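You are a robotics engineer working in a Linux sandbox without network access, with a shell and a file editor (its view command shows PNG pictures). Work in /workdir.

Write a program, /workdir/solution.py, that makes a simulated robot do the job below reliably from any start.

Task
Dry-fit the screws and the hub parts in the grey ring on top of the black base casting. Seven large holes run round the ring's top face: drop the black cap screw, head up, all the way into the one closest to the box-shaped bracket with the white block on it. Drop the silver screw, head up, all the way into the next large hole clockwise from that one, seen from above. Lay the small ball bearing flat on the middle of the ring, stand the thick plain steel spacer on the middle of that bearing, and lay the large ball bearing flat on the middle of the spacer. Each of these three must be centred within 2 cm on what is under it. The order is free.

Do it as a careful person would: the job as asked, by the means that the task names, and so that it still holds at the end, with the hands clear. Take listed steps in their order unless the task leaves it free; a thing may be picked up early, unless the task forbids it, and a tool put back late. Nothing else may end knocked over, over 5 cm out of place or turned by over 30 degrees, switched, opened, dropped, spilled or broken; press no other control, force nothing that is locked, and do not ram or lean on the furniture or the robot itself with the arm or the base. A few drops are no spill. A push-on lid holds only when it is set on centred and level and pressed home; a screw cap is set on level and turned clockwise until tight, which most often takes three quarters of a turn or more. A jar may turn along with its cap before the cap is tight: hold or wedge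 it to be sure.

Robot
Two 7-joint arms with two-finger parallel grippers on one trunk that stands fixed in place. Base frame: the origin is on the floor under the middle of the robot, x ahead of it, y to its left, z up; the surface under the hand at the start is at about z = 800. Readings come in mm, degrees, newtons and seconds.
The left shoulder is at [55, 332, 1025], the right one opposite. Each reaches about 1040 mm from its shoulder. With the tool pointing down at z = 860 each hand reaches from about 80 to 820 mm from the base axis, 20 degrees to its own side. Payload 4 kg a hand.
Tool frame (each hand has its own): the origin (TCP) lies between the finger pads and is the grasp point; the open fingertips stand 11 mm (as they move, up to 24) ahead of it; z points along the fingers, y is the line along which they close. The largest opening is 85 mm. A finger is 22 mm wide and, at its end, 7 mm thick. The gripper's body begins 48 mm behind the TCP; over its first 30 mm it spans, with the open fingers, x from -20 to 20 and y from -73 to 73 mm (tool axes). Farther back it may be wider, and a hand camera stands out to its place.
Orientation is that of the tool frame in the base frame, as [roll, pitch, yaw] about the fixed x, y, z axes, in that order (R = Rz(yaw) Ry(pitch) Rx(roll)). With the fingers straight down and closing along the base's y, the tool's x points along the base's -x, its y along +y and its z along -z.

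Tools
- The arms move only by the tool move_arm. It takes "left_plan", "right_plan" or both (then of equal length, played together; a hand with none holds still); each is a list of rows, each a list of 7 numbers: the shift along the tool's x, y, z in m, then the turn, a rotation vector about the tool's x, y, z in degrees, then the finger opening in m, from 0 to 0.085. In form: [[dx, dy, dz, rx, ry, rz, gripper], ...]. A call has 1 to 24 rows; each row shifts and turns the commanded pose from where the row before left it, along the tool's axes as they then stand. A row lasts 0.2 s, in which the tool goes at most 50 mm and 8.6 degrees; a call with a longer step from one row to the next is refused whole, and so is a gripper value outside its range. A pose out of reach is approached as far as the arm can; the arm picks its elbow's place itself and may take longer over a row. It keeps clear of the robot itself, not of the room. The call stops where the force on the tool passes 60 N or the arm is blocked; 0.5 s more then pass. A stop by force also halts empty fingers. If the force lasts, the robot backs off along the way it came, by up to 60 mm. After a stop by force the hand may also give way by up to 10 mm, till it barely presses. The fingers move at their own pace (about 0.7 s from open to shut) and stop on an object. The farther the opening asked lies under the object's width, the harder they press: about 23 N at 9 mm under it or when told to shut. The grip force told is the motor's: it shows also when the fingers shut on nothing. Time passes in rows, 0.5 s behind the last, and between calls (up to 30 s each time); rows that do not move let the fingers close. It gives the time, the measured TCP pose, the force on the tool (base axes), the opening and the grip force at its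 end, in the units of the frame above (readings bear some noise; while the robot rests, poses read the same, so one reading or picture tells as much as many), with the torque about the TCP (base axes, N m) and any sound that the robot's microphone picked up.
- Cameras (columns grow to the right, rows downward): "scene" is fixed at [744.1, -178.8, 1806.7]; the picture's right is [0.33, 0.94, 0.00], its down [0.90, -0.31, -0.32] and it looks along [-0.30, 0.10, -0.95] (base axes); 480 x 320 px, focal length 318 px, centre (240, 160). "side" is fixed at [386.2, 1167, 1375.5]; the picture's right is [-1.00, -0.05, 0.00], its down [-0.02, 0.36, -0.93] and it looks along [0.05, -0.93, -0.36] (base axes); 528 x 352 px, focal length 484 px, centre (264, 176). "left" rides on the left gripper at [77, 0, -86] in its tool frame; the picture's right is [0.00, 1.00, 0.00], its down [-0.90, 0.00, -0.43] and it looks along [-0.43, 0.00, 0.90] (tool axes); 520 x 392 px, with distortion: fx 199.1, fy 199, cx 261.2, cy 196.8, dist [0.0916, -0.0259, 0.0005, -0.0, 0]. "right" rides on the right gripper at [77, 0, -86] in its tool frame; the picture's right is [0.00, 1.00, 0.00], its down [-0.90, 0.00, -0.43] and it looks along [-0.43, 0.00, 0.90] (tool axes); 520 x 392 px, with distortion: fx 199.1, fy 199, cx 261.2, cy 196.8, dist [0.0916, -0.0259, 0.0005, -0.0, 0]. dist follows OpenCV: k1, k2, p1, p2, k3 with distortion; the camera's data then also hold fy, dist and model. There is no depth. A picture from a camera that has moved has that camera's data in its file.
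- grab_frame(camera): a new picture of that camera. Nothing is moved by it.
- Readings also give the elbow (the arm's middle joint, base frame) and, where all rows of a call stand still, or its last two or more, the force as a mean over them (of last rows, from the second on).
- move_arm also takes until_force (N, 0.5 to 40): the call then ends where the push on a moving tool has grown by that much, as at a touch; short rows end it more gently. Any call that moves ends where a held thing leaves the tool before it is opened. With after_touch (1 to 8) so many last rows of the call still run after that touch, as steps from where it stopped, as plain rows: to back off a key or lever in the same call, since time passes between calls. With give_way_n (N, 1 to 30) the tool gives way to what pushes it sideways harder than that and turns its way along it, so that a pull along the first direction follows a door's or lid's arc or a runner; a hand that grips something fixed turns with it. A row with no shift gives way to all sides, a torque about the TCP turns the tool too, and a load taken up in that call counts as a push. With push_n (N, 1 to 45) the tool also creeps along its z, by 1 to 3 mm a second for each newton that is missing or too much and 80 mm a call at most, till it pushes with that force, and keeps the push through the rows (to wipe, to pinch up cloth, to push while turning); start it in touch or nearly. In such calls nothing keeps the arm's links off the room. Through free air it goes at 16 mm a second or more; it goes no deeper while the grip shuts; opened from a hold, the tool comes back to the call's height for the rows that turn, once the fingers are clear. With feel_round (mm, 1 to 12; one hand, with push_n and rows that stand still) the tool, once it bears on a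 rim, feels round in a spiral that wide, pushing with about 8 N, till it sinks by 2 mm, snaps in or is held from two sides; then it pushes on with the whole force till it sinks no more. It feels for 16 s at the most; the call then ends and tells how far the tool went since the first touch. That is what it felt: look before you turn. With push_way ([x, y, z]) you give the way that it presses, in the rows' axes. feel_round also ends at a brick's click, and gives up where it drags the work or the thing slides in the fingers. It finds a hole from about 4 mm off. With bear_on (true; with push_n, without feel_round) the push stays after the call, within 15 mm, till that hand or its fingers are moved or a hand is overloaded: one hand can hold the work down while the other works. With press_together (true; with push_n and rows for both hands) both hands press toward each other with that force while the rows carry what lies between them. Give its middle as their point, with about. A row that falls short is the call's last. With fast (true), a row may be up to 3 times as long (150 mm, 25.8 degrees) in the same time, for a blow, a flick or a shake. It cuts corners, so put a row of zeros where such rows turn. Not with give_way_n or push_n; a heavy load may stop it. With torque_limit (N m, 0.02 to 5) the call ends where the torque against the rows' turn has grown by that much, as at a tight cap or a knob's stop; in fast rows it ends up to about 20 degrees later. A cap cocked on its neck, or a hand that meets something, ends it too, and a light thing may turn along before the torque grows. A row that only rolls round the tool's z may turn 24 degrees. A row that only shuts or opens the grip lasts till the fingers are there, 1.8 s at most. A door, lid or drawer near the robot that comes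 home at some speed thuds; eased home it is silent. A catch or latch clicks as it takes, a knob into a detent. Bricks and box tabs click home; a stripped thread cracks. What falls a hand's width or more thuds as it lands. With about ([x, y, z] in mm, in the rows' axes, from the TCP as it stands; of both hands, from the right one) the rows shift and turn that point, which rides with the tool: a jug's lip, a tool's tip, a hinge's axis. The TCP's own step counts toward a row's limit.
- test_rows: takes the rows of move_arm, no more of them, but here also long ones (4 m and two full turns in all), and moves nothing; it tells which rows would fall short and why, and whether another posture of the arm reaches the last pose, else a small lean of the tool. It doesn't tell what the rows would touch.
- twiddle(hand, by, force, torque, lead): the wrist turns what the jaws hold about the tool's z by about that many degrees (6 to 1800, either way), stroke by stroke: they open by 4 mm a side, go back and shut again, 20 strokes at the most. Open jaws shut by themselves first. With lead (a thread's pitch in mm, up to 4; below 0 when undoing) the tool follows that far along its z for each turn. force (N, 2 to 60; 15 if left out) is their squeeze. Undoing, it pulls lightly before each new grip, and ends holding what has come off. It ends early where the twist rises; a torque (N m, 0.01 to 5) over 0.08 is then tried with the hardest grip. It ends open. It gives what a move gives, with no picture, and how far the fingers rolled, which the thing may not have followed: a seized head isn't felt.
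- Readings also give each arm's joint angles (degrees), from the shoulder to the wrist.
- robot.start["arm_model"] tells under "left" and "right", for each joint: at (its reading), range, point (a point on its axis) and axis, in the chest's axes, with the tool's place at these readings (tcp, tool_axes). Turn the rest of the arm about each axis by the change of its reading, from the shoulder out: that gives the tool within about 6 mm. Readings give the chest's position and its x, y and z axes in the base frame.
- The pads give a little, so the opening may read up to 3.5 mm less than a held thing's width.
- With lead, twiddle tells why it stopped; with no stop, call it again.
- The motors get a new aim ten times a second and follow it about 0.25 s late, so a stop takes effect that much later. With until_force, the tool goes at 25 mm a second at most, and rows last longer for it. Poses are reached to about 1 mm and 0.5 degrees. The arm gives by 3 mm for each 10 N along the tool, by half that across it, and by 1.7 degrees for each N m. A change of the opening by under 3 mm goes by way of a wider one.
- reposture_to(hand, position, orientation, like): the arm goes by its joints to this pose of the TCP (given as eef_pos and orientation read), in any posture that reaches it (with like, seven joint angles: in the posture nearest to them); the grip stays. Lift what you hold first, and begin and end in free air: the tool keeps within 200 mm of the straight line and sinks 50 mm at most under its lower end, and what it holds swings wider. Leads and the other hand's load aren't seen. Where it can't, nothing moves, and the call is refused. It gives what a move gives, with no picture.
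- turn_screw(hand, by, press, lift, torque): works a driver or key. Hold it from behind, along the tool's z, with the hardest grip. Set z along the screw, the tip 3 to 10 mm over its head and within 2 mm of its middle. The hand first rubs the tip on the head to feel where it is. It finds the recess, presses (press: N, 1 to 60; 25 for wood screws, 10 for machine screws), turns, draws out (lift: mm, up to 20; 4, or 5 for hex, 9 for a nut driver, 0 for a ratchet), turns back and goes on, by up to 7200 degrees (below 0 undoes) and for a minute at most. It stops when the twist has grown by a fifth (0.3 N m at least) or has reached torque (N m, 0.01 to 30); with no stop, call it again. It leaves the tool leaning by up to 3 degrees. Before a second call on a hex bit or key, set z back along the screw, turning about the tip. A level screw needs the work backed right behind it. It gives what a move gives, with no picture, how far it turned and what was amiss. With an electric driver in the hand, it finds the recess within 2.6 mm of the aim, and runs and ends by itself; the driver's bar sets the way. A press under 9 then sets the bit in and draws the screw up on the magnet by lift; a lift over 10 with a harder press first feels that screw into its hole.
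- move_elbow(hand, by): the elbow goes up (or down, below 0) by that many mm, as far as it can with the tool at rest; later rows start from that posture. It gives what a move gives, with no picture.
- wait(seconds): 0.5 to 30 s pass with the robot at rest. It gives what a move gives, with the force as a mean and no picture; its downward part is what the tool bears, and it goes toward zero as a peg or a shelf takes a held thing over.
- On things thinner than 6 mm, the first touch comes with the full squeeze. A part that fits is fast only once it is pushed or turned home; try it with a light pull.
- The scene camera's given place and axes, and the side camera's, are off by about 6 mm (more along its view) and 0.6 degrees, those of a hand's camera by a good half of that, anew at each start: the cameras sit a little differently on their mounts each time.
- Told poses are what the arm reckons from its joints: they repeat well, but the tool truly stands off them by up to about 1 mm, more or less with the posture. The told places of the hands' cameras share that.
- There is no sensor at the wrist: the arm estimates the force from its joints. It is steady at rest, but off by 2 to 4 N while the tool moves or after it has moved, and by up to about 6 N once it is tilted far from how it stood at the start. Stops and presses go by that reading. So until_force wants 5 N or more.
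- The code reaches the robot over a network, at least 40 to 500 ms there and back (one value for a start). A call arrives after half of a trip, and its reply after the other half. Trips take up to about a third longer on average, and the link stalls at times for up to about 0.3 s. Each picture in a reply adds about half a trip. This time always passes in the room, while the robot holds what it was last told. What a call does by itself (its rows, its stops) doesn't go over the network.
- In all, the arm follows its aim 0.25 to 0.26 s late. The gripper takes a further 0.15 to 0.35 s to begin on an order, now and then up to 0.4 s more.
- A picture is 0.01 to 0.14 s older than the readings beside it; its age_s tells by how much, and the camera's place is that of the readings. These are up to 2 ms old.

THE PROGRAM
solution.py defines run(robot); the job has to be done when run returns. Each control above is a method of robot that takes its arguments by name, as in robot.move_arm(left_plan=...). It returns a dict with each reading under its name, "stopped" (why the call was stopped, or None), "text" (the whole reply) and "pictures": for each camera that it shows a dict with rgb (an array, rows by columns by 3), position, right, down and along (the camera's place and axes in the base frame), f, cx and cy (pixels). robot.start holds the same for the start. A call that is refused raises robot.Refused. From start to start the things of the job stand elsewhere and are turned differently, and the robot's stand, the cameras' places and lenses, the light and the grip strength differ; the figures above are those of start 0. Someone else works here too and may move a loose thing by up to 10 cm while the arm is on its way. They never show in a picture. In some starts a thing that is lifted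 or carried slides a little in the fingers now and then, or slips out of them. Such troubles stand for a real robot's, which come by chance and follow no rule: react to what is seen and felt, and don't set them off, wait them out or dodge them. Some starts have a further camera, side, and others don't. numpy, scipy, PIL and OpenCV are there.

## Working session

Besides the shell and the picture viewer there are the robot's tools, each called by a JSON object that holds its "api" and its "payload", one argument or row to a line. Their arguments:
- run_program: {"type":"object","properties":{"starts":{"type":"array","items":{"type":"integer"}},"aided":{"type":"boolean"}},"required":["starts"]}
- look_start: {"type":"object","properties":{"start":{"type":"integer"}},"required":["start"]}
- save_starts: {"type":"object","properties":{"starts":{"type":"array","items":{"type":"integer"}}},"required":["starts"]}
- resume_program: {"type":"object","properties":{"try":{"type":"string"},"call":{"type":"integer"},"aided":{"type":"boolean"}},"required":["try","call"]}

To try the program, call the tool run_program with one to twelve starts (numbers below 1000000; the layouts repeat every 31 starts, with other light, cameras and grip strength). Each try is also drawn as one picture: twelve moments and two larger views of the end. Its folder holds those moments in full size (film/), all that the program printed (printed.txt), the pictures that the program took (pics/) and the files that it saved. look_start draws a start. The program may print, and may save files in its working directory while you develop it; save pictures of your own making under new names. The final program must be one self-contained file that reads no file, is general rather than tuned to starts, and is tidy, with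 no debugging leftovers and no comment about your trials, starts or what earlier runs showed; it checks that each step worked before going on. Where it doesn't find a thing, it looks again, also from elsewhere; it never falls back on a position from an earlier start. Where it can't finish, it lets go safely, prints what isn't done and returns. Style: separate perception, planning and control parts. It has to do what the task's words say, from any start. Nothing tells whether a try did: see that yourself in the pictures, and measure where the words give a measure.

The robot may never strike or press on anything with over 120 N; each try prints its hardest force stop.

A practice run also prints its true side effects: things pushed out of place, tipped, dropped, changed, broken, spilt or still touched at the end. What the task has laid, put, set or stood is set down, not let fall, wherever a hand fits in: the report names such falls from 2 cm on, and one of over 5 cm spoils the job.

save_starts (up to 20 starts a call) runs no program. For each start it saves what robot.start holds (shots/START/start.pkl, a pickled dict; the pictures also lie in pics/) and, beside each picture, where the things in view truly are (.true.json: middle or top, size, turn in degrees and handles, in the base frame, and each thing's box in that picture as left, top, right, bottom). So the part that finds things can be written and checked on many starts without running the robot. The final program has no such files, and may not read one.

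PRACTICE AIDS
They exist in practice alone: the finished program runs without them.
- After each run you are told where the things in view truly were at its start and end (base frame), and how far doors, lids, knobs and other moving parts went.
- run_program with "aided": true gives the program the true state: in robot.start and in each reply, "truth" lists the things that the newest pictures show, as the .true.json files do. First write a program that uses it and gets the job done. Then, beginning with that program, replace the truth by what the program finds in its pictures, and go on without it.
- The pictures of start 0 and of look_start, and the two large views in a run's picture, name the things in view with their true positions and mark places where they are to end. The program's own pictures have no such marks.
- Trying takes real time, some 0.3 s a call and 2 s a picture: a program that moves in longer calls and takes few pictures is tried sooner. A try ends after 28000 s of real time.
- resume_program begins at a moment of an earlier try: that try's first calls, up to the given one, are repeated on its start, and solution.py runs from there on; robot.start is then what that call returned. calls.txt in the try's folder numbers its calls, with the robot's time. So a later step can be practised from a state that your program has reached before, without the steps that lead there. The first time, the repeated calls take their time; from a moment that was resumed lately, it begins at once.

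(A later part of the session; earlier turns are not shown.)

View /tmp/s.png

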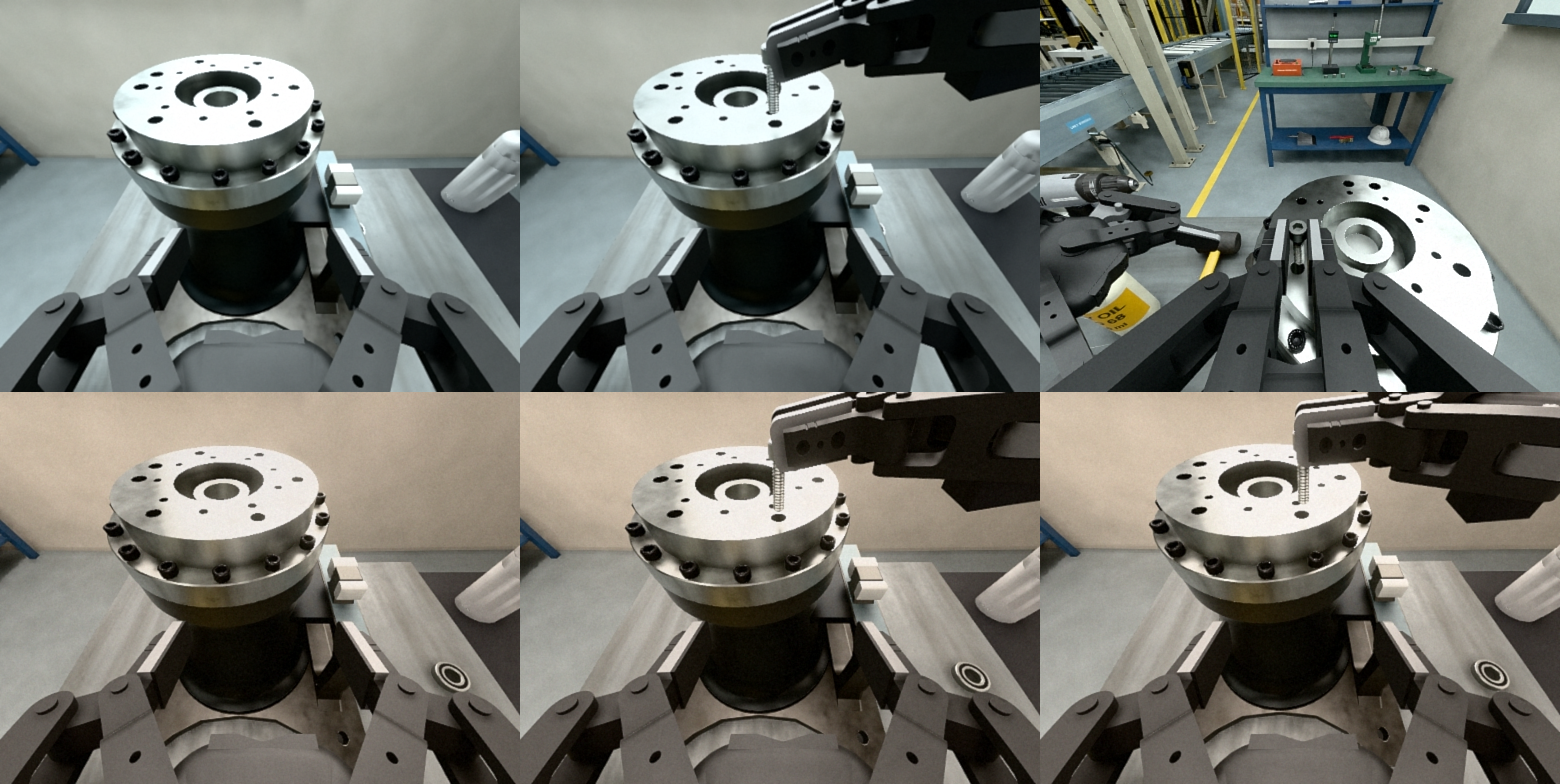

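```bash
cd /workdir && ls && wc -l src/*.py && cat src/00_head.py src/05_shapes.py src/10_view.py
```

```text
dev
pics
runs
shots
solution.py
src
start0
   46 src/00_head.py
   98 src/05_shapes.py
  128 src/10_view.py
  119 src/20_ring.py
  250 src/30_loose.py
   67 src/40_upright.py
  309 src/50_plan.py
  151 src/60_control.py
  355 src/70_job.py
   58 src/90_dev.py
 1581 total
"""Dry-fit two screws and a bearing-spacer-bearing stack on the ring of the base casting.

The right hand fetches and sets every thing; the left hand lends its camera while a screw is
lined up with its hole. Lengths are in mm and angles in degrees, in the base frame unless said
otherwise. The file has four parts: perception, planning, control and the job itself.
"""
import copy
import functools
import itertools
from dataclasses import dataclass

import cv2
import numpy as np
from scipy import ndimage, optimize
from scipy.spatial.transform import Rotation

UP = np.array([0.0, 0.0, 1.0])


def turn(axis, angle):
    return Rotation.from_euler(axis, angle, degrees=True).as_matrix()


def heading(azimuth):
    """The level unit vector(s) at that azimuth."""
    a = np.radians(azimuth)
    return np.stack([np.cos(a), np.sin(a), np.zeros_like(a)], -1)


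def azimuth_of(vector):
    return float(np.degrees(np.arctan2(vector[1], vector[0])))


def nearest_turn(angle, middle):
    """The same angle, within half a turn of middle."""
    return middle + (angle - middle + 180) % 360 - 180


def angle_between(axes, other):
    return float(np.degrees(Rotation.from_matrix(axes.T @ other).magnitude()))


def level_distance(a, b):
    return float(np.hypot(a[0] - b[0], a[1] - b[1]))


# ------------------------------------------------------------------------------------------------
# Shapes of the hand and of the things
# ------------------------------------------------------------------------------------------------

OPEN = 85.0
FINGER_WIDTH = 22.0
PAD_LENGTH = 39.5
PAD_SIDE_Y = np.array([1.6, 6.9])  # the light side of a pad, outward from its gripping face
CAMERA_PLACE = np.array([77.0, 0.0, -86.0])
CAMERA_AXES = turn("z", 90) @ turn("x", -25.5)

BENCH_Z = 800.0
BENCH_LOW, BENCH_HIGH = np.array([170.0, -460.0]), np.array([720.0, 600.0])  # as far as it is searched
RING_HEIGHT = 334.0
HUB_DEPTH = 10.0
HOLE_DEPTH = 26.0
# Holes in the ring's face as x, y, radius about its middle: the seven large ones come first.
RING_HOLES = np.array([
    [-70.0, 0.0, 5.5], [-35.0, 61.0, 5.5], [41.0, 57.0, 5.5], [71.0, 2.0, 6.5], [65.5, -27.0, 6.5],
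    [29.5, -64.0, 5.5], [-35.0, -61.0, 5.5], [-52.0, 15.0, 3.4], [-30.0, 45.0, 3.4],
    [5.5, 54.0, 3.4], [39.0, 38.0, 3.4], [54.0, 4.0, 3.4], [44.0, -32.0, 3.4], [13.0, -53.0, 3.4],
    [-23.5, -49.0, 3.4], [-49.5, -22.5, 3.4]])
LARGE_HOLES = 7
# The casting, from the middle of the ring's face, with its bracket toward -x: the top of the white
# block, round solids as radius and top, and boxes as middle (x, y), half size (x, y) and top.
WHITE_BLOCK = np.array([-152.0, 16.0, -99.0])
CASTING_ROUNDS = ((92, 0), (115, -20), (145, -260))
CASTING_BOXES = ((-152, 16, 17, 30, -99), (-140, 16, 35, 120, -129), (0, 0, 197, 200, -309))


@dataclass(frozen=True)
class HubPart:
    name: str
    width: float    # where it is gripped
    radius: float   # at its widest
    height: float
    grip_low: float  # of the fingers' lowest corner above its foot
    edges: tuple    # circles on its top: radius, and 1 if lighter outside, -1 inside, 0 either
    plain: tuple    # radii at which its top shows no circle
    sure: float     # the score from which a sighting counts

    def fills(self, opening):
        return self.width - 4 < opening < 2 * self.radius + 2.5


@dataclass(frozen=True)
class Screw:
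    name: str
    width: float    # of the head
    head: float     # the head's length
    shank: float    # the shank's width
    length: float   # over all
    black: bool
    sure: float     # the score from which a sighting counts

    def fills(self, opening):
        return abs(opening - self.width) < 2.1

    @property
    def radius(self):
        return self.length / 2

    @property
    def height(self):
        return self.width

    @property
    def stem(self):
        """From the middle of the head to the tip."""
        return self.length - self.head / 2

    @property
    def droop(self):
        """The slope from head to tip as it lies on a bench."""
        return float(np.degrees((self.width - self.shank) / 2 / (self.length - self.head)))


CAP_SCREW = Screw("black cap screw", 16.0, 10.0, 10.0, 45.0, True, 0.6)
SILVER_SCREW = Screw("silver screw", 12.5, 8.0, 8.0, 38.0, False, 0.68)
SMALL_BEARING = HubPart("small bearing", 51.0, 26.0, 15.0, 3.0, ((16.8, -1), (22.0, 1)), (), 0.88)
SPACER = HubPart("spacer", 53.0, 29.0, 34.0, 11.0, ((10.5, 0), (26.7, 0)), (17.0, 20.5), 0.45)
LARGE_BEARING = HubPart("large bearing", 78.5, 40.0, 18.0, 3.0, ((26.4, -1), (34.2, 1)), (), 0.88)
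STACK = (SMALL_BEARING, SPACER, LARGE_BEARING)
SPACER_STEPS = ((29.0, (-17, -8)), (26.7, (-8, 17)))  # its flange and body: radius and ends about its middle
LYING = 95.0  # how far the spacer leans when it is on its side
FAINT = 0.65  # the share of a sure score from which a sighting is worth a closer look


def finger_reach(opening):
    """How far the fingertips stand ahead of the TCP: they swing forward as they shut."""
    return float(np.sqrt(57.15 ** 2 - (opening / 2 - 5.5) ** 2)) - 32.6


def finger_corner(opening):
    """The point midway between the fingertips' corners that are lowest when the hand is tilted up."""
    return np.array([-FINGER_WIDTH / 2, 0, finger_reach(opening)])


# ------------------------------------------------------------------------------------------------
# Perception
# ------------------------------------------------------------------------------------------------

class View:
    """A picture with the pose and lens of its camera."""

    def __init__(self, picture):
        self.rgb = np.asarray(picture["rgb"], np.float32)
        self.grey = self.rgb.mean(axis=2)
        self.log = np.log(self.grey + 15)
        self.warmth = np.log((self.rgb[..., 0] + 15) / (self.rgb[..., 2] + 15))
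        self.clear = np.ones_like(self.grey)
        self.place = np.array(picture["position"], float)
        axes = np.array([picture["right"], picture["down"], picture["along"]], float).T
        self.axes = Rotation.from_matrix(axes).as_matrix()
        self.focal = np.array([picture["f"], picture.get("fy", picture["f"])], float)
        self.centre = np.array([picture["cx"], picture["cy"]], float)
        self.distortion = np.array(picture.get("dist", np.zeros(5)), float)

    def posed(self, place, axes):
        """The same picture, taken to be from another camera pose."""
        view = copy.copy(self)
        view.place, view.axes = place, axes
        return view

    def project(self, points):
        """Pixels of points; those behind or far beside the camera land outside the picture."""
        local = (np.asarray(points, float) - self.place) @ self.axes
        depth = np.maximum(local[..., 2], 1e-3)
        x, y = np.clip(local[..., 0] / depth, -9, 9), np.clip(local[..., 1] / depth, -9, 9)
        k1, k2, p1, p2, k3 = self.distortion
        r2 = np.minimum(x * x + y * y, 3.0)
        gain = 1 + r2 * (k1 + r2 * (k2 + r2 * k3))
        bent = [x * gain + 2 * p1 * x * y + p2 * (r2 + 2 * x * x),
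                y * gain + 2 * p2 * x * y + p1 * (r2 + 2 * y * y)]
        return np.stack(bent, -1) * self.focal + self.centre

    def sample(self, layer, points):
        """Values of one of this view's layers (grey, log, clear, ...) at points in space."""
        pixels = self.project(points)
        return ndimage.map_coordinates(layer, [pixels[..., 1], pixels[..., 0]], order=1,
                                       mode="nearest")

    def sees(self, points):
        """Which points lie in the picture and not behind the fingers."""
        pixels = self.project(points)
        return ndimage.map_coordinates(self.clear, [pixels[..., 1], pixels[..., 0]], order=0) > 0.5

    def pixel_size(self, point):
        return max(float((point - self.place) @ self.axes[:, 2]), 50.0) / self.focal[0]


def level_grid(low, high, z, step):
    """Points of a level plane; rows run along x and columns along y."""
    x, y = np.meshgrid(np.arange(low[0], high[0], step), np.arange(low[1], high[1], step),
                       indexing="ij")
    return np.stack([x, y, np.full(x.shape, z)], -1).astype(float)


def lattice(*values):
    """Every combination of the given values, one to a row."""
    return np.stack(np.meshgrid(*values, indexing="ij"), -1).reshape(-1, len(values)).astype(float)


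def climb(score, start, steps, rounds=6):
    """Maximise score, a function of many rows of parameters, on ever finer lattices."""
    best, steps = np.array(start, float), np.array(steps, float)
    around = lattice(*[(0, -1, 1, -2, 2)] * len(best))
    for _ in range(rounds):
        rows = best + around * steps
        scores = score(rows)
        best, steps = rows[np.argmax(scores)], steps / 2
    return best, float(scores.max())


def peaks(score, spacing, count):
    """Indices of the highest local maxima of a map."""
    rows, columns = np.nonzero((score == ndimage.maximum_filter(score, spacing)) & (score > 0))
    order = np.argsort(-score[rows, columns])[:count]
    return list(zip(rows[order], columns[order]))


# The hand in its own camera

def pad_edges(opening):
    """Pairs of tool-frame points just inside and just outside the light side of both pads."""
    inner, outer = opening / 2 + PAD_SIDE_Y
    back = finger_reach(opening) - PAD_LENGTH
    edges = [(inner, back + z, 1, 0) for z in np.linspace(3, 30, 12)]
    edges += [(outer, back + z, -1, 0) for z in np.linspace(3, 23, 8)]
    edges += [(y, back, 0, 1.5) for y in np.linspace(inner + 1, outer - 1, 6)]
    edges = np.array(edges + [(-y, z, -dy, dz) for y, z, dy, dz in edges])
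    points = np.insert(edges[:, :2], 0, FINGER_WIDTH / 2, axis=1)
    inward = np.insert(edges[:, 2:], 0, 0, axis=1)
    return points, inward


def fit_camera_mount(view, opening, near=None):
    """The camera's place in the tool frame, from where it sees the pads; None if it doesn't."""
    points, inward = pad_edges(opening)
    view = view.posed(np.zeros(3), CAMERA_AXES)

    def contrast(places, gap):
        seen = points - places[:, None]
        step = view.sample(view.log, seen + gap * inward) - view.sample(view.log, seen - gap * inward)
        return np.tanh(step).mean(axis=1)

    if near is None:
        places = CAMERA_PLACE + lattice(*[np.arange(-10, 10.5)] * 3)
        near = places[np.argmax(contrast(places, 1.3))]
    place, score = climb(lambda places: contrast(places, 0.6), near, [0.5] * 3, rounds=5)
    return place if score > 0.25 else None


def mask_hand(view, mount, opening):
    """Mark the pixels that the camera's own gripper covers."""
    own = view.posed(mount, CAMERA_AXES)
    half, tip = opening / 2, finger_reach(opening)
    finger = lattice((-12, 12), (half - 1, half + 14), (tip + 1, tip - 42))
    links = np.vstack([lattice((-19, 19), (half - 3, half + 32), (tip - 40, tip - 50)),
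                       lattice((-19, 19), (8, 72), (-68,))])
    palm = lattice((-20, 20), (-36, 36), (-48, -70))
    for solid in (finger, links, finger * [1, -1, 1], links * [1, -1, 1], palm):
        outline = cv2.convexHull(own.project(solid).round().astype(np.int32))
        cv2.fillConvexPoly(view.clear, outline, 0)
```

```bash
cd /workdir && cat src/20_ring.py src/40_upright.py
```

```text
# The ring

@dataclass
class Ring:
    middle: np.ndarray
    yaw: float

    def to_base(self, points):
        return np.asarray(points, float) @ turn("z", self.yaw).T + self.middle

    def to_own(self, points):
        return (np.asarray(points, float) - self.middle) @ turn("z", self.yaw)

    @property
    def holes(self):
        return self.to_base(RING_HOLES * [1, 1, 0])


def search_ring(view):
    """Likely poses of the ring, best first: where its pattern of holes fits dark spots."""
    step, pad = 2.0, 40
    grid = level_grid((380, -620), (1000, 320), BENCH_Z + RING_HEIGHT, step)
    top = cv2.GaussianBlur(view.sample(view.log, grid), (0, 0), 0.8)
    around = [np.roll(top, np.round(5 * way[:2]).astype(int), (0, 1))
              for way in heading(np.arange(0, 360, 45))]
    spots = np.tanh(4 * np.maximum(np.min(around, axis=0) - top, 0)) * view.sees(grid)
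    spots = np.pad(cv2.GaussianBlur(spots, (0, 0), 1.0), pad)
    best, best_yaw = np.zeros_like(top), np.zeros_like(top)
    for yaw in range(-180, 180, 3):
        shifts = np.round(Ring(np.zeros(3), yaw).holes[:, :2] / step).astype(int) + pad
        score = sum(spots[i:i + top.shape[0], j:j + top.shape[1]] for i, j in shifts)
        best_yaw[score > best] = yaw
        best = np.maximum(best, score)
    return [Ring(grid[index], float(best_yaw[index])) for index in peaks(best, 9, 3)]


def fit_hole(view, guess, radius, reach):
    """The middle of a dark hole near guess, or None where its rim isn't seen nearly all round."""
    spokes = heading(np.arange(0, 360, 15))
    if not view.sees(guess + radius * spokes).all():
        return None
    stretch = np.linalg.norm(view.project(guess + spokes) - view.project(guess), axis=1)
    gap = np.clip(1.0 / stretch, 0.7, 0.6 * radius)[:, None]
    layer = np.sqrt(view.grey)

    def rim(shifts, layer):
        middles = guess + np.insert(shifts, 2, 0, axis=1)[:, None]
        return (view.sample(layer, middles + (radius + gap) * spokes)
                - view.sample(layer, middles + (radius - gap) * spokes))

    shifts = lattice(*[np.arange(-reach, reach + 0.1, 0.75)] * 2)
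    start = shifts[np.argmax(np.tanh(2 * rim(shifts, view.log)).mean(axis=1))]
    shift, _ = climb(lambda rows: rim(rows, layer).mean(axis=1), start, [0.4, 0.4], rounds=5)
    if np.percentile(rim(shift[None], view.log), 20) < 0.08:
        return None
    return guess + np.append(shift, 0)


def register(view, ring, reach=6.0, skip=()):
    """The view with its camera pose corrected so that it shows the holes where ring has them.

    None if too few holes agree. Holes whose numbers are in skip are left out.
    """
    told = view

    def posed(change):
        return told.posed(told.place + change[:3],
                          Rotation.from_rotvec(change[3:], degrees=True).as_matrix() @ told.axes)

    for span, tolerance in ((reach, 2.0), (2.25, 0.8)):
        pairs = [(hole, fit_hole(view, hole, radius, span))
                 for number, (hole, radius) in enumerate(zip(ring.holes, RING_HOLES[:, 2]))
                 if number not in skip]
        pairs = [(hole, view.project(seen)) for hole, seen in pairs if seen is not None]
        if len(pairs) < 5:
            return None
        holes, pixels = map(np.array, zip(*pairs))

        def misfit(change):
            return np.append((posed(change).project(holes) - pixels).ravel() / 0.15,
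                             change / [8, 8, 8, 0.4, 0.4, 0.4])

        view = posed(optimize.least_squares(misfit, np.zeros(6), loss="soft_l1").x)
        view.agreeing = int((np.linalg.norm(view.project(holes) - pixels, axis=1) < tolerance).sum())
        view.pairs = holes, pixels #DEV
        if view.agreeing < max(5, 0.6 * len(holes)):
            return None
    return view


def refine_ring(view, ring, reach=6.0, least=8):
    """The ring's pose as this view's camera sees it, or None unless least holes bear it out."""
    fitted = register(view, ring, reach)
    if fitted is None or fitted.agreeing < least:
        return None
    back = view.axes @ fitted.axes.T
    return Ring(view.place + back @ (ring.middle - fitted.place),
                azimuth_of(back @ heading(ring.yaw)))


def find_bracket(view, ring):
    """The azimuth from the ring's middle to the white block on the bracket; None if it isn't seen."""
    whiteness = view.rgb.min(axis=2) / np.percentile(view.grey, 99.5)
    yaws = np.arange(-180.0, 180.0)

    def patch(x, y):
        own = WHITE_BLOCK + lattice(x + np.array([-4, 0, 4]), y + np.array([-3, 0, 3]), (0,))
        points = np.array([Ring(ring.middle, yaw).to_base(own) for yaw in yaws])
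        return np.where(view.sees(points).all(axis=1), view.sample(whiteness, points).mean(axis=1), np.nan)

    ends = np.minimum(patch(0, -20.5), patch(0, 20.5))
    beside = np.mean([patch(0, 0), patch(0, -48), patch(0, 48), patch(26, -20), patch(26, 20)], axis=0)
    score = np.nan_to_num(ends - beside)
    find_bracket.score = score #DEV
    if score.max() < 0.3:
        return None
    return float(yaws[np.argmax(score)]) + azimuth_of(WHITE_BLOCK)


# An upright screw, seen from the side against an earlier picture without it

def change_between(before, after):
    """How much each pixel has changed, from 0 to 1, beyond a change of exposure."""
    rise = after.grey - before.grey
    shades = (before.grey // 16).astype(int)
    usual = np.array(ndimage.median(rise, shades, np.arange(16)))
    return np.tanh(np.abs(rise - usual[shades]) / 80)


def screw_flanks(radius, low, high):
    """Points on a cylinder's outline, with the way outward: x across the view, y toward it, z up."""
    points = lattice((-radius, radius), (0,), np.arange(low, high, 1.0))
    return points, np.sign(points) * [1, 0, 0]


def screw_end(radius, height, way):
    """The same for the rim that outlines a lower (way -1) or upper (1) end, seen from above."""
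    points = radius * heading(-90 * way + np.linspace(-45, 45, 7)) + height * UP
    return points, np.tile(way * UP, (len(points), 1))


def fit_upright(view, change, outline, tip, way, shifts, rises, leans):
    """Fit a screw's outline to what has changed, in the upright plane through tip along way.

    Gives its tip, how far it leans toward way, and the contrast along its weakest side.
    """
    facing = turn("z", azimuth_of(view.place - tip) - 90)
    sides = [(points @ facing.T, outward @ facing.T) for points, outward in outline]

    def contrasts(rows, gap):
        for points, outward in sides:
            ahead = rows[:, :1] + np.radians(rows[:, 2:]) * points[:, 2]
            placed = tip + points + ahead[..., None] * way + rows[:, 1, None, None] * UP
            yield (view.sample(change, placed - gap * outward)
                   - view.sample(change, placed + gap * outward)).mean(axis=1)

    rows = lattice(shifts, rises, leans)
    start = rows[np.argmax(sum(contrasts(rows, 2.0)))]
    best, _ = climb(lambda rows: sum(contrasts(rows, 1.0)), start, [0.5, 0.5, 1.5], rounds=5)
    shift, rise, lean = best
    return tip + shift * way + rise * UP, float(lean), float(min(contrasts(best[None], 2.0))[0])


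def measure_hanging(view, before, screw, tip, way, bare):
    """The tip and the lean of a held screw of which the length bare shows; None if it isn't seen."""
    radius = screw.shank / 2
    outline = [screw_flanks(radius, 1.5, bare / 2), screw_flanks(radius, bare / 2, bare),
               screw_end(radius - 1, 0, -1)]
    tip, lean, contrast = fit_upright(view, change_between(before, view), outline, tip, way,
                                      np.arange(-20, 21), np.arange(-12, 13), np.arange(-30, 31, 3))
    measure_hanging.contrast = contrast #DEV
    return (tip, lean) if contrast > 0.12 else None


def measure_standing(view, before, screw, hole):
    """How far a screw that stands in a hole is above its bottom; None if it isn't seen there."""
    radius, neck = screw.width / 2, screw.length - screw.head
    outline = [screw_flanks(radius, neck, screw.length), screw_end(radius - 0.5, screw.length, 1)]
    bottom = hole - HOLE_DEPTH * UP
    across = heading(azimuth_of(view.place - hole) + 90)
    tip, _, contrast = fit_upright(view, change_between(before, view), outline, bottom, across,
                                   np.arange(-3, 4), np.arange(-3, HOLE_DEPTH + 1), (0,))
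    measure_standing.contrast = contrast #DEV
    return float(tip[2] - bottom[2]) if contrast > 0.08 else None
```

```bash
cd /workdir && cat src/50_plan.py src/60_control.py
```

```text
# ------------------------------------------------------------------------------------------------
# Planning
# ------------------------------------------------------------------------------------------------

HIGH_HOVER = 110.0  # above a grasp: where the hand first looks closely, and where a lift ends
LOW_HOVER = 40.0    # above a grasp: where it looks last
SETTING_HOVER = 45.0  # above its seat: how high a hub part comes in over the screws' heads


@dataclass(frozen=True, eq=False)
class Pose:
    """A hand's pose, or with arrays a run of them. The fingers always close along a level line."""
    place: np.ndarray
    azimuth: float  # of the side that bears the camera
    tilt: float     # how far the fingers are swung up that way from straight down

    @property
    def axes(self):
        ahead, tilt = heading(self.azimuth), np.radians(self.tilt)[..., None]
        x = np.cos(tilt) * ahead + np.sin(tilt) * UP
        z = np.sin(tilt) * ahead - np.cos(tilt) * UP
        return np.stack([x, np.cross(z, x), z], -1)

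    def shifted(self, shift):
        return Pose(self.place + shift, self.azimuth, self.tilt)

    def raised(self, height):
        return self.shifted(height * UP)

    def gap_to(self, other):
        """The length of the way to another pose, and the turn on it."""
        return (float(np.linalg.norm(other.place - self.place)),
                float(np.hypot(other.azimuth - self.azimuth, other.tilt - self.tilt)))

    def line_to(self, other, step, angle):
        """The run of poses to another one, at most so far and so much of a turn apart."""
        length, swing = self.gap_to(other)
        count = int(max(length / step, swing / angle)) + 2
        return Pose(*(np.linspace(getattr(self, name), getattr(other, name), count)[1:]
                      for name in ("place", "azimuth", "tilt")))


def pose_bringing(point, target, azimuth, tilt):
    """The pose so turned that brings a point of the tool frame to the target."""
    pose = Pose(target, azimuth, tilt)
    return pose.shifted(-pose.axes @ point)


# Where each hand rests, high over the bench, and joint angles like those it should have there.
REST = {"right": (Pose(np.array([400.0, -280.0, 1260.0]), 15.0, 50.0), [0, -25, 0, 100, 0, 60, 0]),
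        "left": (Pose(np.array([350.0, 520.0, 1330.0]), 20.0, 55.0), [-50, -25, 0, 100, 0, 60, 0])}


class Reach:
    """What an arm reaches with its elbow up, judged by the lengths of its links."""

    def __init__(self, start, hand):
        model = start["arm_model"][hand]
        points = np.vstack([model["point"], model["tcp"]]) @ start["chest axes"] + start["chest position"]
        self.shoulder = np.append(points[0, :2], points[1, 2])
        self.upper, self.fore, self.hand = np.linalg.norm(np.diff(points[1::2], axis=0), axis=1)

    def bearing(self, point):
        return azimuth_of(point - self.shoulder)

    def margin(self, pose):
        """How far a pose is within the arm's nearest limit, with a degree counted as 3 mm."""
        along = pose.axes[..., 2]
        wrist = pose.place - self.hand * along - self.shoulder
        span = np.linalg.norm(wrist, axis=-1)
        way = np.degrees(np.arctan2(wrist[..., 1], wrist[..., 0]))
        corner = (self.fore ** 2 + span ** 2 - self.upper ** 2) / (2 * self.fore * span)
        slope = (np.arcsin(wrist[..., 2] / span) - np.arccos(np.clip(corner, -1, 1)))[..., None]
        forearm = np.cos(slope) * heading(way) + np.sin(slope) * UP
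        bend = np.degrees(np.arccos(np.clip((forearm * along).sum(axis=-1), -1, 1)))
        return np.min([span - 280, self.upper + self.fore - 10 - span, wrist[..., 0] - 40,
                       3 * (115 - bend), 3 * (190 - np.abs(pose.azimuth - way))], axis=0)


def hand_balls(opening, load):
    """Balls (x, y, z, radius in the tool frame) that cover the hand and a load of that radius."""
    half, tip = opening / 2, finger_reach(opening)
    side = [(5, half + 3, tip - 5, 7), (-5, half + 3, tip - 5, 7), (0, half + 5, tip - 22, 12),
            (0, half + 10, tip - 42, 18), (0, half / 2 + 30, -48, 24), (62, 28, -165, 28)]
    middle = [(0, 0, 12, load), (-48, 0, -105, 24), (80, 0, -95, 34), (0, 0, -90, 44),
              (0, 0, -140, 48), (0, 0, -195, 48), (0, 0, -250, 48), (0, 0, -310, 55)]
    return np.vstack([side, np.array(side) * [1, -1, 1, 1], middle])


class Scene:
    """What is known of the casting and the things."""

    def __init__(self):
        self.ring = None
        self.bracket = None
        self.loose = {}      # sightings of the things that are still to be fetched
        self.fitted = {}     # the feet of those that are in place
        self.last_held = {}  # where the hand last had a thing

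    def screw_holes(self):
        """The numbers of the large hole closest to the bracket and of the next one clockwise."""
        ways = np.array([azimuth_of(hole - self.ring.middle) for hole in self.ring.holes[:LARGE_HOLES]])
        closest = np.argmin(np.abs(nearest_turn(ways, self.bracket) - self.bracket))
        return [int(number) for number in np.argsort((ways[closest] - ways) % 360)[:2]]

    def stack_top(self):
        """The middle of what the next hub part is to be set on."""
        tops = [self.fitted[part] + part.height * UP for part in STACK if part in self.fitted]
        return tops[-1] if tops else self.ring.middle - HUB_DEPTH * UP

    def is_over_ring(self, place):
        return (place is not None and self.ring is not None and place[2] > self.ring.middle[2] - 20
                and level_distance(place, self.ring.middle) < 200)

    def casting_distance(self, points, floor=BENCH_Z):
        """The distance from points to those parts of the casting that rise well above floor."""
        own = Ring(self.ring.middle, self.bracket - azimuth_of(WHITE_BLOCK)).to_own(points)
        solids = [(np.hypot(own[..., 0], own[..., 1]) - radius, top) for radius, top in CASTING_ROUNDS]
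        solids += [(np.linalg.norm(np.maximum(np.abs(own[..., :2] - box[:2]) - box[2:4], 0), axis=-1),
                    box[4]) for box in CASTING_BOXES]
        sunk = [100 * (self.ring.middle[2] + top < floor + 15) for _, top in solids]
        return np.min([solid_distance(beside, own[..., 2] - top + by)
                       for (beside, top), by in zip(solids, sunk)], axis=0)

    def clearance(self, pose, opening=OPEN, load=0.0, but=None, floor=BENCH_Z):
        """The least gap from a hand to the casting and to every thing but one, above floor."""
        balls = hand_balls(opening, load)
        points = pose.place[..., None, :] + balls[:, :3] @ np.swapaxes(pose.axes, -1, -2)
        gaps = [self.casting_distance(points, floor)]
        solids = [(foot, thing.width / 2, thing.length) if isinstance(thing, Screw)
                  else (foot, thing.radius, thing.height) for thing, foot in self.fitted.items()]
        solids += [(seen.foot, thing.radius, 2 * thing.radius if seen.lean else thing.height)
                   for thing, seen in self.loose.items() if thing is not but]
        for foot, radius, height in solids:
            if foot[2] + height > floor + 6:
                beside = np.linalg.norm((points - foot)[..., :2], axis=-1) - radius
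                gaps.append(solid_distance(beside, points[..., 2] - foot[2] - height))
        return float((np.array(gaps) - balls[:, 3]).min())


def solid_distance(beside, above):
    """The distance to an upright solid from points so far beside it and above its top."""
    return np.hypot(np.maximum(beside, 0), np.maximum(above, 0))


def routes(scene, reach, start, goal, opening, load):
    """Lists of poses that lead in straight lines to goal, clear and within reach, shortest first."""
    room = min(40.0, *(scene.clearance(pose, opening, load) - 3 for pose in (start, goal)))
    slack = min(5.0, *(reach.margin(pose) - 5 for pose in (start, goal)))
    tilt = float(np.clip(goal.tilt, 20, 45))
    stations = [Pose(place, reach.bearing(place) + twist, tilt) for twist in (0, 50)
                for place in lattice((340, 430), (-280, -120, 40, 200), (960, 1100, 1250))]

    @functools.cache
    def is_clear(a, b):
        line = a.line_to(b, 20, 8)
        return reach.margin(line).min() > slack and scene.clearance(line, opening, load) > room

    def effort(route):
        return sum(np.dot(a.gap_to(b), (1, 2)) for a, b in itertools.pairwise(route))

    for count in range(3):
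        found = [(start, *between, goal) for between in itertools.permutations(stations, count)]
        for route in sorted(found, key=effort):
            if all(is_clear(a, b) for a, b in itertools.pairwise(route)):
                yield route[1:]


@dataclass
class Grasp:
    thing: object
    pose: Pose
    opening: float      # of the fingers on their way down
    point: np.ndarray   # in the tool frame: a screw's tip, or the middle of a hub part's foot
    setting_tilt: float  # of the hand, at which the thing stands as it is to be set
    on_head: bool = False  # whether the spacer is then upside down


def screw_grasps(screw, sighting, reach):
    """Grasps by the head, which points to the camera's side, so that a level hand holds it upright."""
    lying = turn("z", sighting.azimuth) @ turn("y", -screw.droop) @ [1, 0, 0]
    head = sighting.foot + (screw.stem - screw.length / 2) * heading(sighting.azimuth) + screw.width / 2 * UP
    middle = reach.bearing(head)
    for azimuth in {nearest_turn(sighting.azimuth, middle + twist) for twist in (-15, 15)}:
        for tilt in (0.0, -6.0, -12.0, -18.0, -24.0, 6.0):
            corner = np.array([-np.sign(tilt) * FINGER_WIDTH / 2, 0, finger_reach(screw.width)])
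            lowest = head - corner[0] * (abs(tilt) / 40 - 1) * heading(azimuth)
            pose = pose_bringing(corner, np.append(lowest[:2], sighting.foot[2] + 1.7), azimuth, tilt)
            tip = (head - screw.stem * lying - pose.place) @ pose.axes
            yield Grasp(screw, pose, screw.width + 22, tip, 90 + tilt - screw.droop), 1.5 * abs(tilt)


def foot_in_hand(part, tilt):
    """Where in the tool frame a hand of that tilt has the foot of a part that it holds upright."""
    corner = finger_corner(part.width)
    return corner + np.array([(50 - tilt) / 4, 0, -part.grip_low]) @ Pose(corner, 0.0, tilt).axes


def part_grasps(part, sighting, reach):
    """Grasps across a hub part, with the hand tilted so that it reaches the top of the casting."""
    on_head = sighting.lean > 0
    for twist in range(-140, 141, 10):
        for tilt in (54.0, 62.0) if on_head else (30.0, 38.0, 46.0, 54.0):
            point = foot_in_hand(part, tilt)
            pose = pose_bringing(point, sighting.foot, reach.bearing(sighting.foot) + twist, tilt)
            yield (Grasp(part, pose, min(OPEN, part.width + 24), point, tilt, on_head),
                   1.5 * tilt + 0.15 * abs(twist))


def lying_grasps(part, sighting, reach):
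    """Grasps of the spacer on its side, from either end, with the camera low so that it can swing up."""
    middle = sighting.foot + (part.radius - 1) * UP
    for on_head, lean in ((False, LYING), (True, 180 - LYING)):
        way = sighting.azimuth + 180 * on_head
        for azimuth in {nearest_turn(way, reach.bearing(middle) + twist) for twist in (-15, 15)}:
            for tilt in (54.0, 62.0, 70.0):
                point = foot_in_hand(part, tilt)
                end = middle - turn("z", azimuth) @ turn("y", lean) @ UP * part.height / 2
                pose = pose_bringing(point, end, azimuth, tilt - lean)
                yield Grasp(part, pose, OPEN, point, tilt, on_head), abs(tilt - 60) + 200 * on_head


def hover_pose(scene, grasp):
    return grasp.pose.raised(LOW_HOVER + 5 if scene.is_over_ring(grasp.pose.place) else HIGH_HOVER)


def setting_pose(scene, reach, grasp):
    """The pose at which a held hub part stands on the stack."""
    return pose_bringing(grasp.point, scene.stack_top(), reach.bearing(scene.ring.middle), grasp.setting_tilt)


def plan_grasps(scene, reach, thing, sighting, near=None):
    """Clear grasps within reach with their costs, best first; a turn away from the pose near costs."""
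    is_screw = isinstance(thing, Screw)
    grasps = screw_grasps if is_screw else lying_grasps if sighting.lean == LYING else part_grasps
    clearance = functools.partial(scene.clearance, but=thing, floor=sighting.foot[2])
    ranked = []
    for grasp, cost in grasps(thing, sighting, reach):
        hover = hover_pose(scene, grasp)
        margin = ease = min(reach.margin(grasp.pose), reach.margin(hover))
        if not is_screw:
            margin = min(ease, reach.margin(setting_pose(scene, reach, grasp).raised(SETTING_HOVER)))
        room = min(clearance(grasp.pose, grasp.opening),
                   clearance(grasp.pose.raised(LOW_HOVER).line_to(hover, 35, 9)))
        if margin > 0 and room > 1:
            cost += 3 * max(0, 30 - room) + 2 * max(0, 20 - margin) + 0.3 * max(0, 60 - ease)
            ranked.append((grasp, cost + (near.gap_to(grasp.pose)[1] if near else 0)))
    return sorted(ranked, key=lambda entry: entry[1])


def laying_poses(scene, reach, grasp):
    """Poses, best first, that lay down a spacer held the wrong way so that its top end can be grasped."""
    ranked = []
    for x, y, azimuth in lattice((290, 350), range(-240, 161, 100), range(0, 360, 45)):
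        lying = Sighting(np.array([x, y, BENCH_Z]), 1.0, azimuth, LYING)
        choices = plan_grasps(scene, reach, SPACER, lying)
        regrasp = min((cost for other, cost in choices if not other.on_head), default=None)
        if regrasp is not None:
            ranked += [(other.pose, cost + regrasp + np.dot(grasp.pose.gap_to(other.pose), (0.05, 0.05)))
                       for other, cost in choices if other.on_head and other.setting_tilt == grasp.setting_tilt
                       and scene.clearance(other.pose, load=2 * SPACER.radius) > 5]
    return [pose for pose, _ in sorted(ranked, key=lambda entry: entry[1])]


def climbing_pose(ring, goal):
    """Where a load ends its climb, still over bare bench, before it crosses to a pose over the ring."""
    return Pose(np.append(ring.middle[:2] + [-320, 20], goal.place[2] + 30), goal.azimuth, min(goal.tilt, 50.0))


def inserting_azimuth(reach, grasp, hole):
    """The way the hand points as it sets a screw: as near to straight ahead as leaves the arm room."""
    def ease(azimuth):
        pose = pose_bringing(grasp.point, hole, azimuth, grasp.setting_tilt)
        return min(reach.margin(pose), 60) - 0.1 * abs(azimuth)

    return max((0.0, -5.0, -10.0, -15.0, -20.0, -25.0), key=ease)


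def watching_pose(ring, hole):
    """The left hand's pose beside the ring, from which its camera looks across a hole."""
    return Pose(np.array([hole[0], ring.middle[1] + 150, ring.middle[2] - 24]), -90.0, 65.0)


def overlooking_pose(reach, top):
    """The pose from which the hand's camera looks down on the ring and on a place in its middle."""
    way = reach.bearing(top)
    return Pose(top - 70 * heading(way) + 75 * UP, way, 50.0)


def search_poses(scene, reach, near):
    """Poses from which to look for a thing last known at near, each the nearest to the one before."""
    if scene.is_over_ring(near):
        yield overlooking_pose(reach, scene.stack_top() + 30 * UP)
    if near is None:
        near = (BENCH_LOW + BENCH_HIGH) / 2
    for height in (200, 130):
        poses = []
        for place in lattice((300, 460), (-240, -60, 120, 320), (BENCH_Z + height,)):
            choices = (Pose(place, reach.bearing(place) + twist, tilt)
                       for tilt in (12.0, 25.0, 40.0) for twist in (0, 60, -60))
            poses += itertools.islice((pose for pose in choices
                                       if reach.margin(pose) > 10 and scene.clearance(pose) > 35), 1)
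        while poses:
            pose = min(poses, key=lambda pose: level_distance(pose.place, near))
            poses.remove(pose)
            near = pose.place
            yield pose


# ------------------------------------------------------------------------------------------------
# Control
# ------------------------------------------------------------------------------------------------

class Trouble(Exception):
    """A step didn't go as planned."""


class Slip(Trouble):
    """A held thing has left the fingers."""


class Arm:
    """One arm with its gripper and its camera."""

    def __init__(self, robot, hand, scene):
        self.robot, self.hand, self.scene = robot, hand, scene
        self.reach = Reach(robot.start, hand)
        self.mount = CAMERA_PLACE
        self.opening = OPEN
        self.grasp = None
        self.note(robot.start, 180.0)

    def note(self, reply, azimuth):
        """Take in a call's readings; azimuth tells roughly how far round the hand has turned."""
        self.axes = Rotation.from_euler("xyz", reply[f"{self.hand}_orientation"], degrees=True).as_matrix()
        self.pose = Pose(np.array(reply[f"{self.hand}_eef_pos"], float),
                         nearest_turn(azimuth_of(self.axes[:, 1]) + 90, azimuth),
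                         azimuth_of([-self.axes[2, 2], self.axes[2, 0]]))
        self.width = reply[f"{self.hand}_width"]
        self.stopped = reply["stopped"]
        self.reply = reply #DEV

    def to_base(self, point):
        return self.pose.place + self.axes @ point

    def to_tool(self, point):
        return (point - self.pose.place) @ self.axes

    def look(self):
        view = View(self.robot.grab_frame(camera=self.hand)["pictures"][self.hand])
        return self.mounted(view)

    def mounted(self, view):
        mask_hand(view, self.mount, self.width)
        return view.posed(self.to_base(self.mount), self.axes @ CAMERA_AXES)

    def calibrate(self):
        """Learn where the camera sits from the open fingers in its picture, and give that view."""
        view = View(self.robot.grab_frame(camera=self.hand)["pictures"][self.hand])
        mount = fit_camera_mount(view, self.width)
        if mount is not None:
            self.mount = mount
        return self.mounted(view)

    def rows(self, route, step, angle):
        """The rows that lead through the poses of a route, and the hand's azimuth after each."""
        rows, azimuths = [], []
        place, axes = self.pose.place, self.axes
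        for start, end in itertools.pairwise((self.pose, *route)):
            line = start.line_to(end, step, angle)
            for next_place, next_axes in zip(line.place, line.axes):
                swing = Rotation.from_matrix(axes.T @ next_axes).as_rotvec(degrees=True)
                rows.append(np.r_[(next_place - place) @ axes / 1000, swing, self.opening / 1000].tolist())
                place, axes = next_place, next_axes
            azimuths += list(line.azimuth)
        return rows, azimuths

    def can_follow(self, route):
        rows, _ = self.rows(route, 150, 30)
        try:
            return "fall short" not in self.robot.test_rows(**{f"{self.hand}_plan": rows})["text"]
        except self.robot.Refused:
            return False

    def play(self, route, step, **options):
        """Run along a route until its end or a stop."""
        rows, azimuths = self.rows(route, step, 7.5)
        for first in range(0, len(rows), 24):
            reply = self.robot.move_arm(**{f"{self.hand}_plan": rows[first:first + 24]}, **options)
            self.note(reply, np.mean(azimuths[first:first + 24]))
            self.check_hold()
            if self.stopped:
                break

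    def check_hold(self):
        if self.grasp:
            thing = self.grasp.thing
            self.scene.last_held[thing] = self.pose.place
            if self.width < 0.85 * thing.width - 4:
                self.grasp = None
                raise Slip(f"the {thing.name} has slipped out of the fingers")

    def move(self, *route, step=45.0):
        """Go through free air in straight lines."""
        self.play(route, step)
        length, swing = self.pose.gap_to(route[-1])
        if self.stopped or length > 8 or swing > 3:
            raise Trouble(f"the {self.hand} hand ended {length:.0f} mm short: {self.stopped}")

    def settle(self, pose, within):
        """Go to a nearby pose, and again while the readings are farther off than within."""
        for _ in range(4):
            self.move(pose, step=15.0)
            if level_distance(self.pose.place, pose.place) < within:
                break

    def feel_to(self, pose, force=6.0):
        """Go slowly to a pose, and tell whether a touch has ended the move."""
        self.play([pose], 4.0, until_force=force)
        return bool(self.stopped)

    def feel_round(self):
        """Rub the held screw's tip lightly round where it stands, till it sinks."""
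        reply = self.robot.move_arm(**{f"{self.hand}_plan": [[0, 0, 0, 0, 0, 0, self.opening / 1000]] * 3},
                                    push_n=4, feel_round=2.5, push_way=(-UP @ self.axes).tolist())
        self.note(reply, self.pose.azimuth)
        self.check_hold()

    def travel(self, goal, *beyond):
        """Go round the casting to goal, then straight on, and tell whether the arm had a way."""
        load = self.grasp.thing.radius + 15 if self.grasp else 0.0
        for route in itertools.islice(routes(self.scene, self.reach, self.pose, goal, self.width, load), 4):
            if self.can_follow(route + beyond):
                self.move(*route, *beyond)
                return True
        return False

    def reposture(self, pose, like):
        """Go by the joints to a pose high in free air, into a posture like the given one."""
        angles = Rotation.from_matrix(pose.axes).as_euler("xyz", degrees=True)
        try:
            reply = self.robot.reposture_to(hand=self.hand, position=pose.place.tolist(),
                                            orientation=angles.tolist(), like=like)
        except self.robot.Refused:
            return self.move(pose)
        self.note(reply, pose.azimuth)
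        self.check_hold()
        if self.stopped:
            raise Trouble(f"the {self.hand} arm was stopped: {self.stopped}")

    def set_fingers(self, opening):
        self.opening = min(opening, OPEN)
        reply = self.robot.move_arm(**{f"{self.hand}_plan": [[0, 0, 0, 0, 0, 0, self.opening / 1000]]})
        self.note(reply, self.pose.azimuth)

    def release(self, by):
        self.grasp = None
        self.set_fingers(self.width + by)
```

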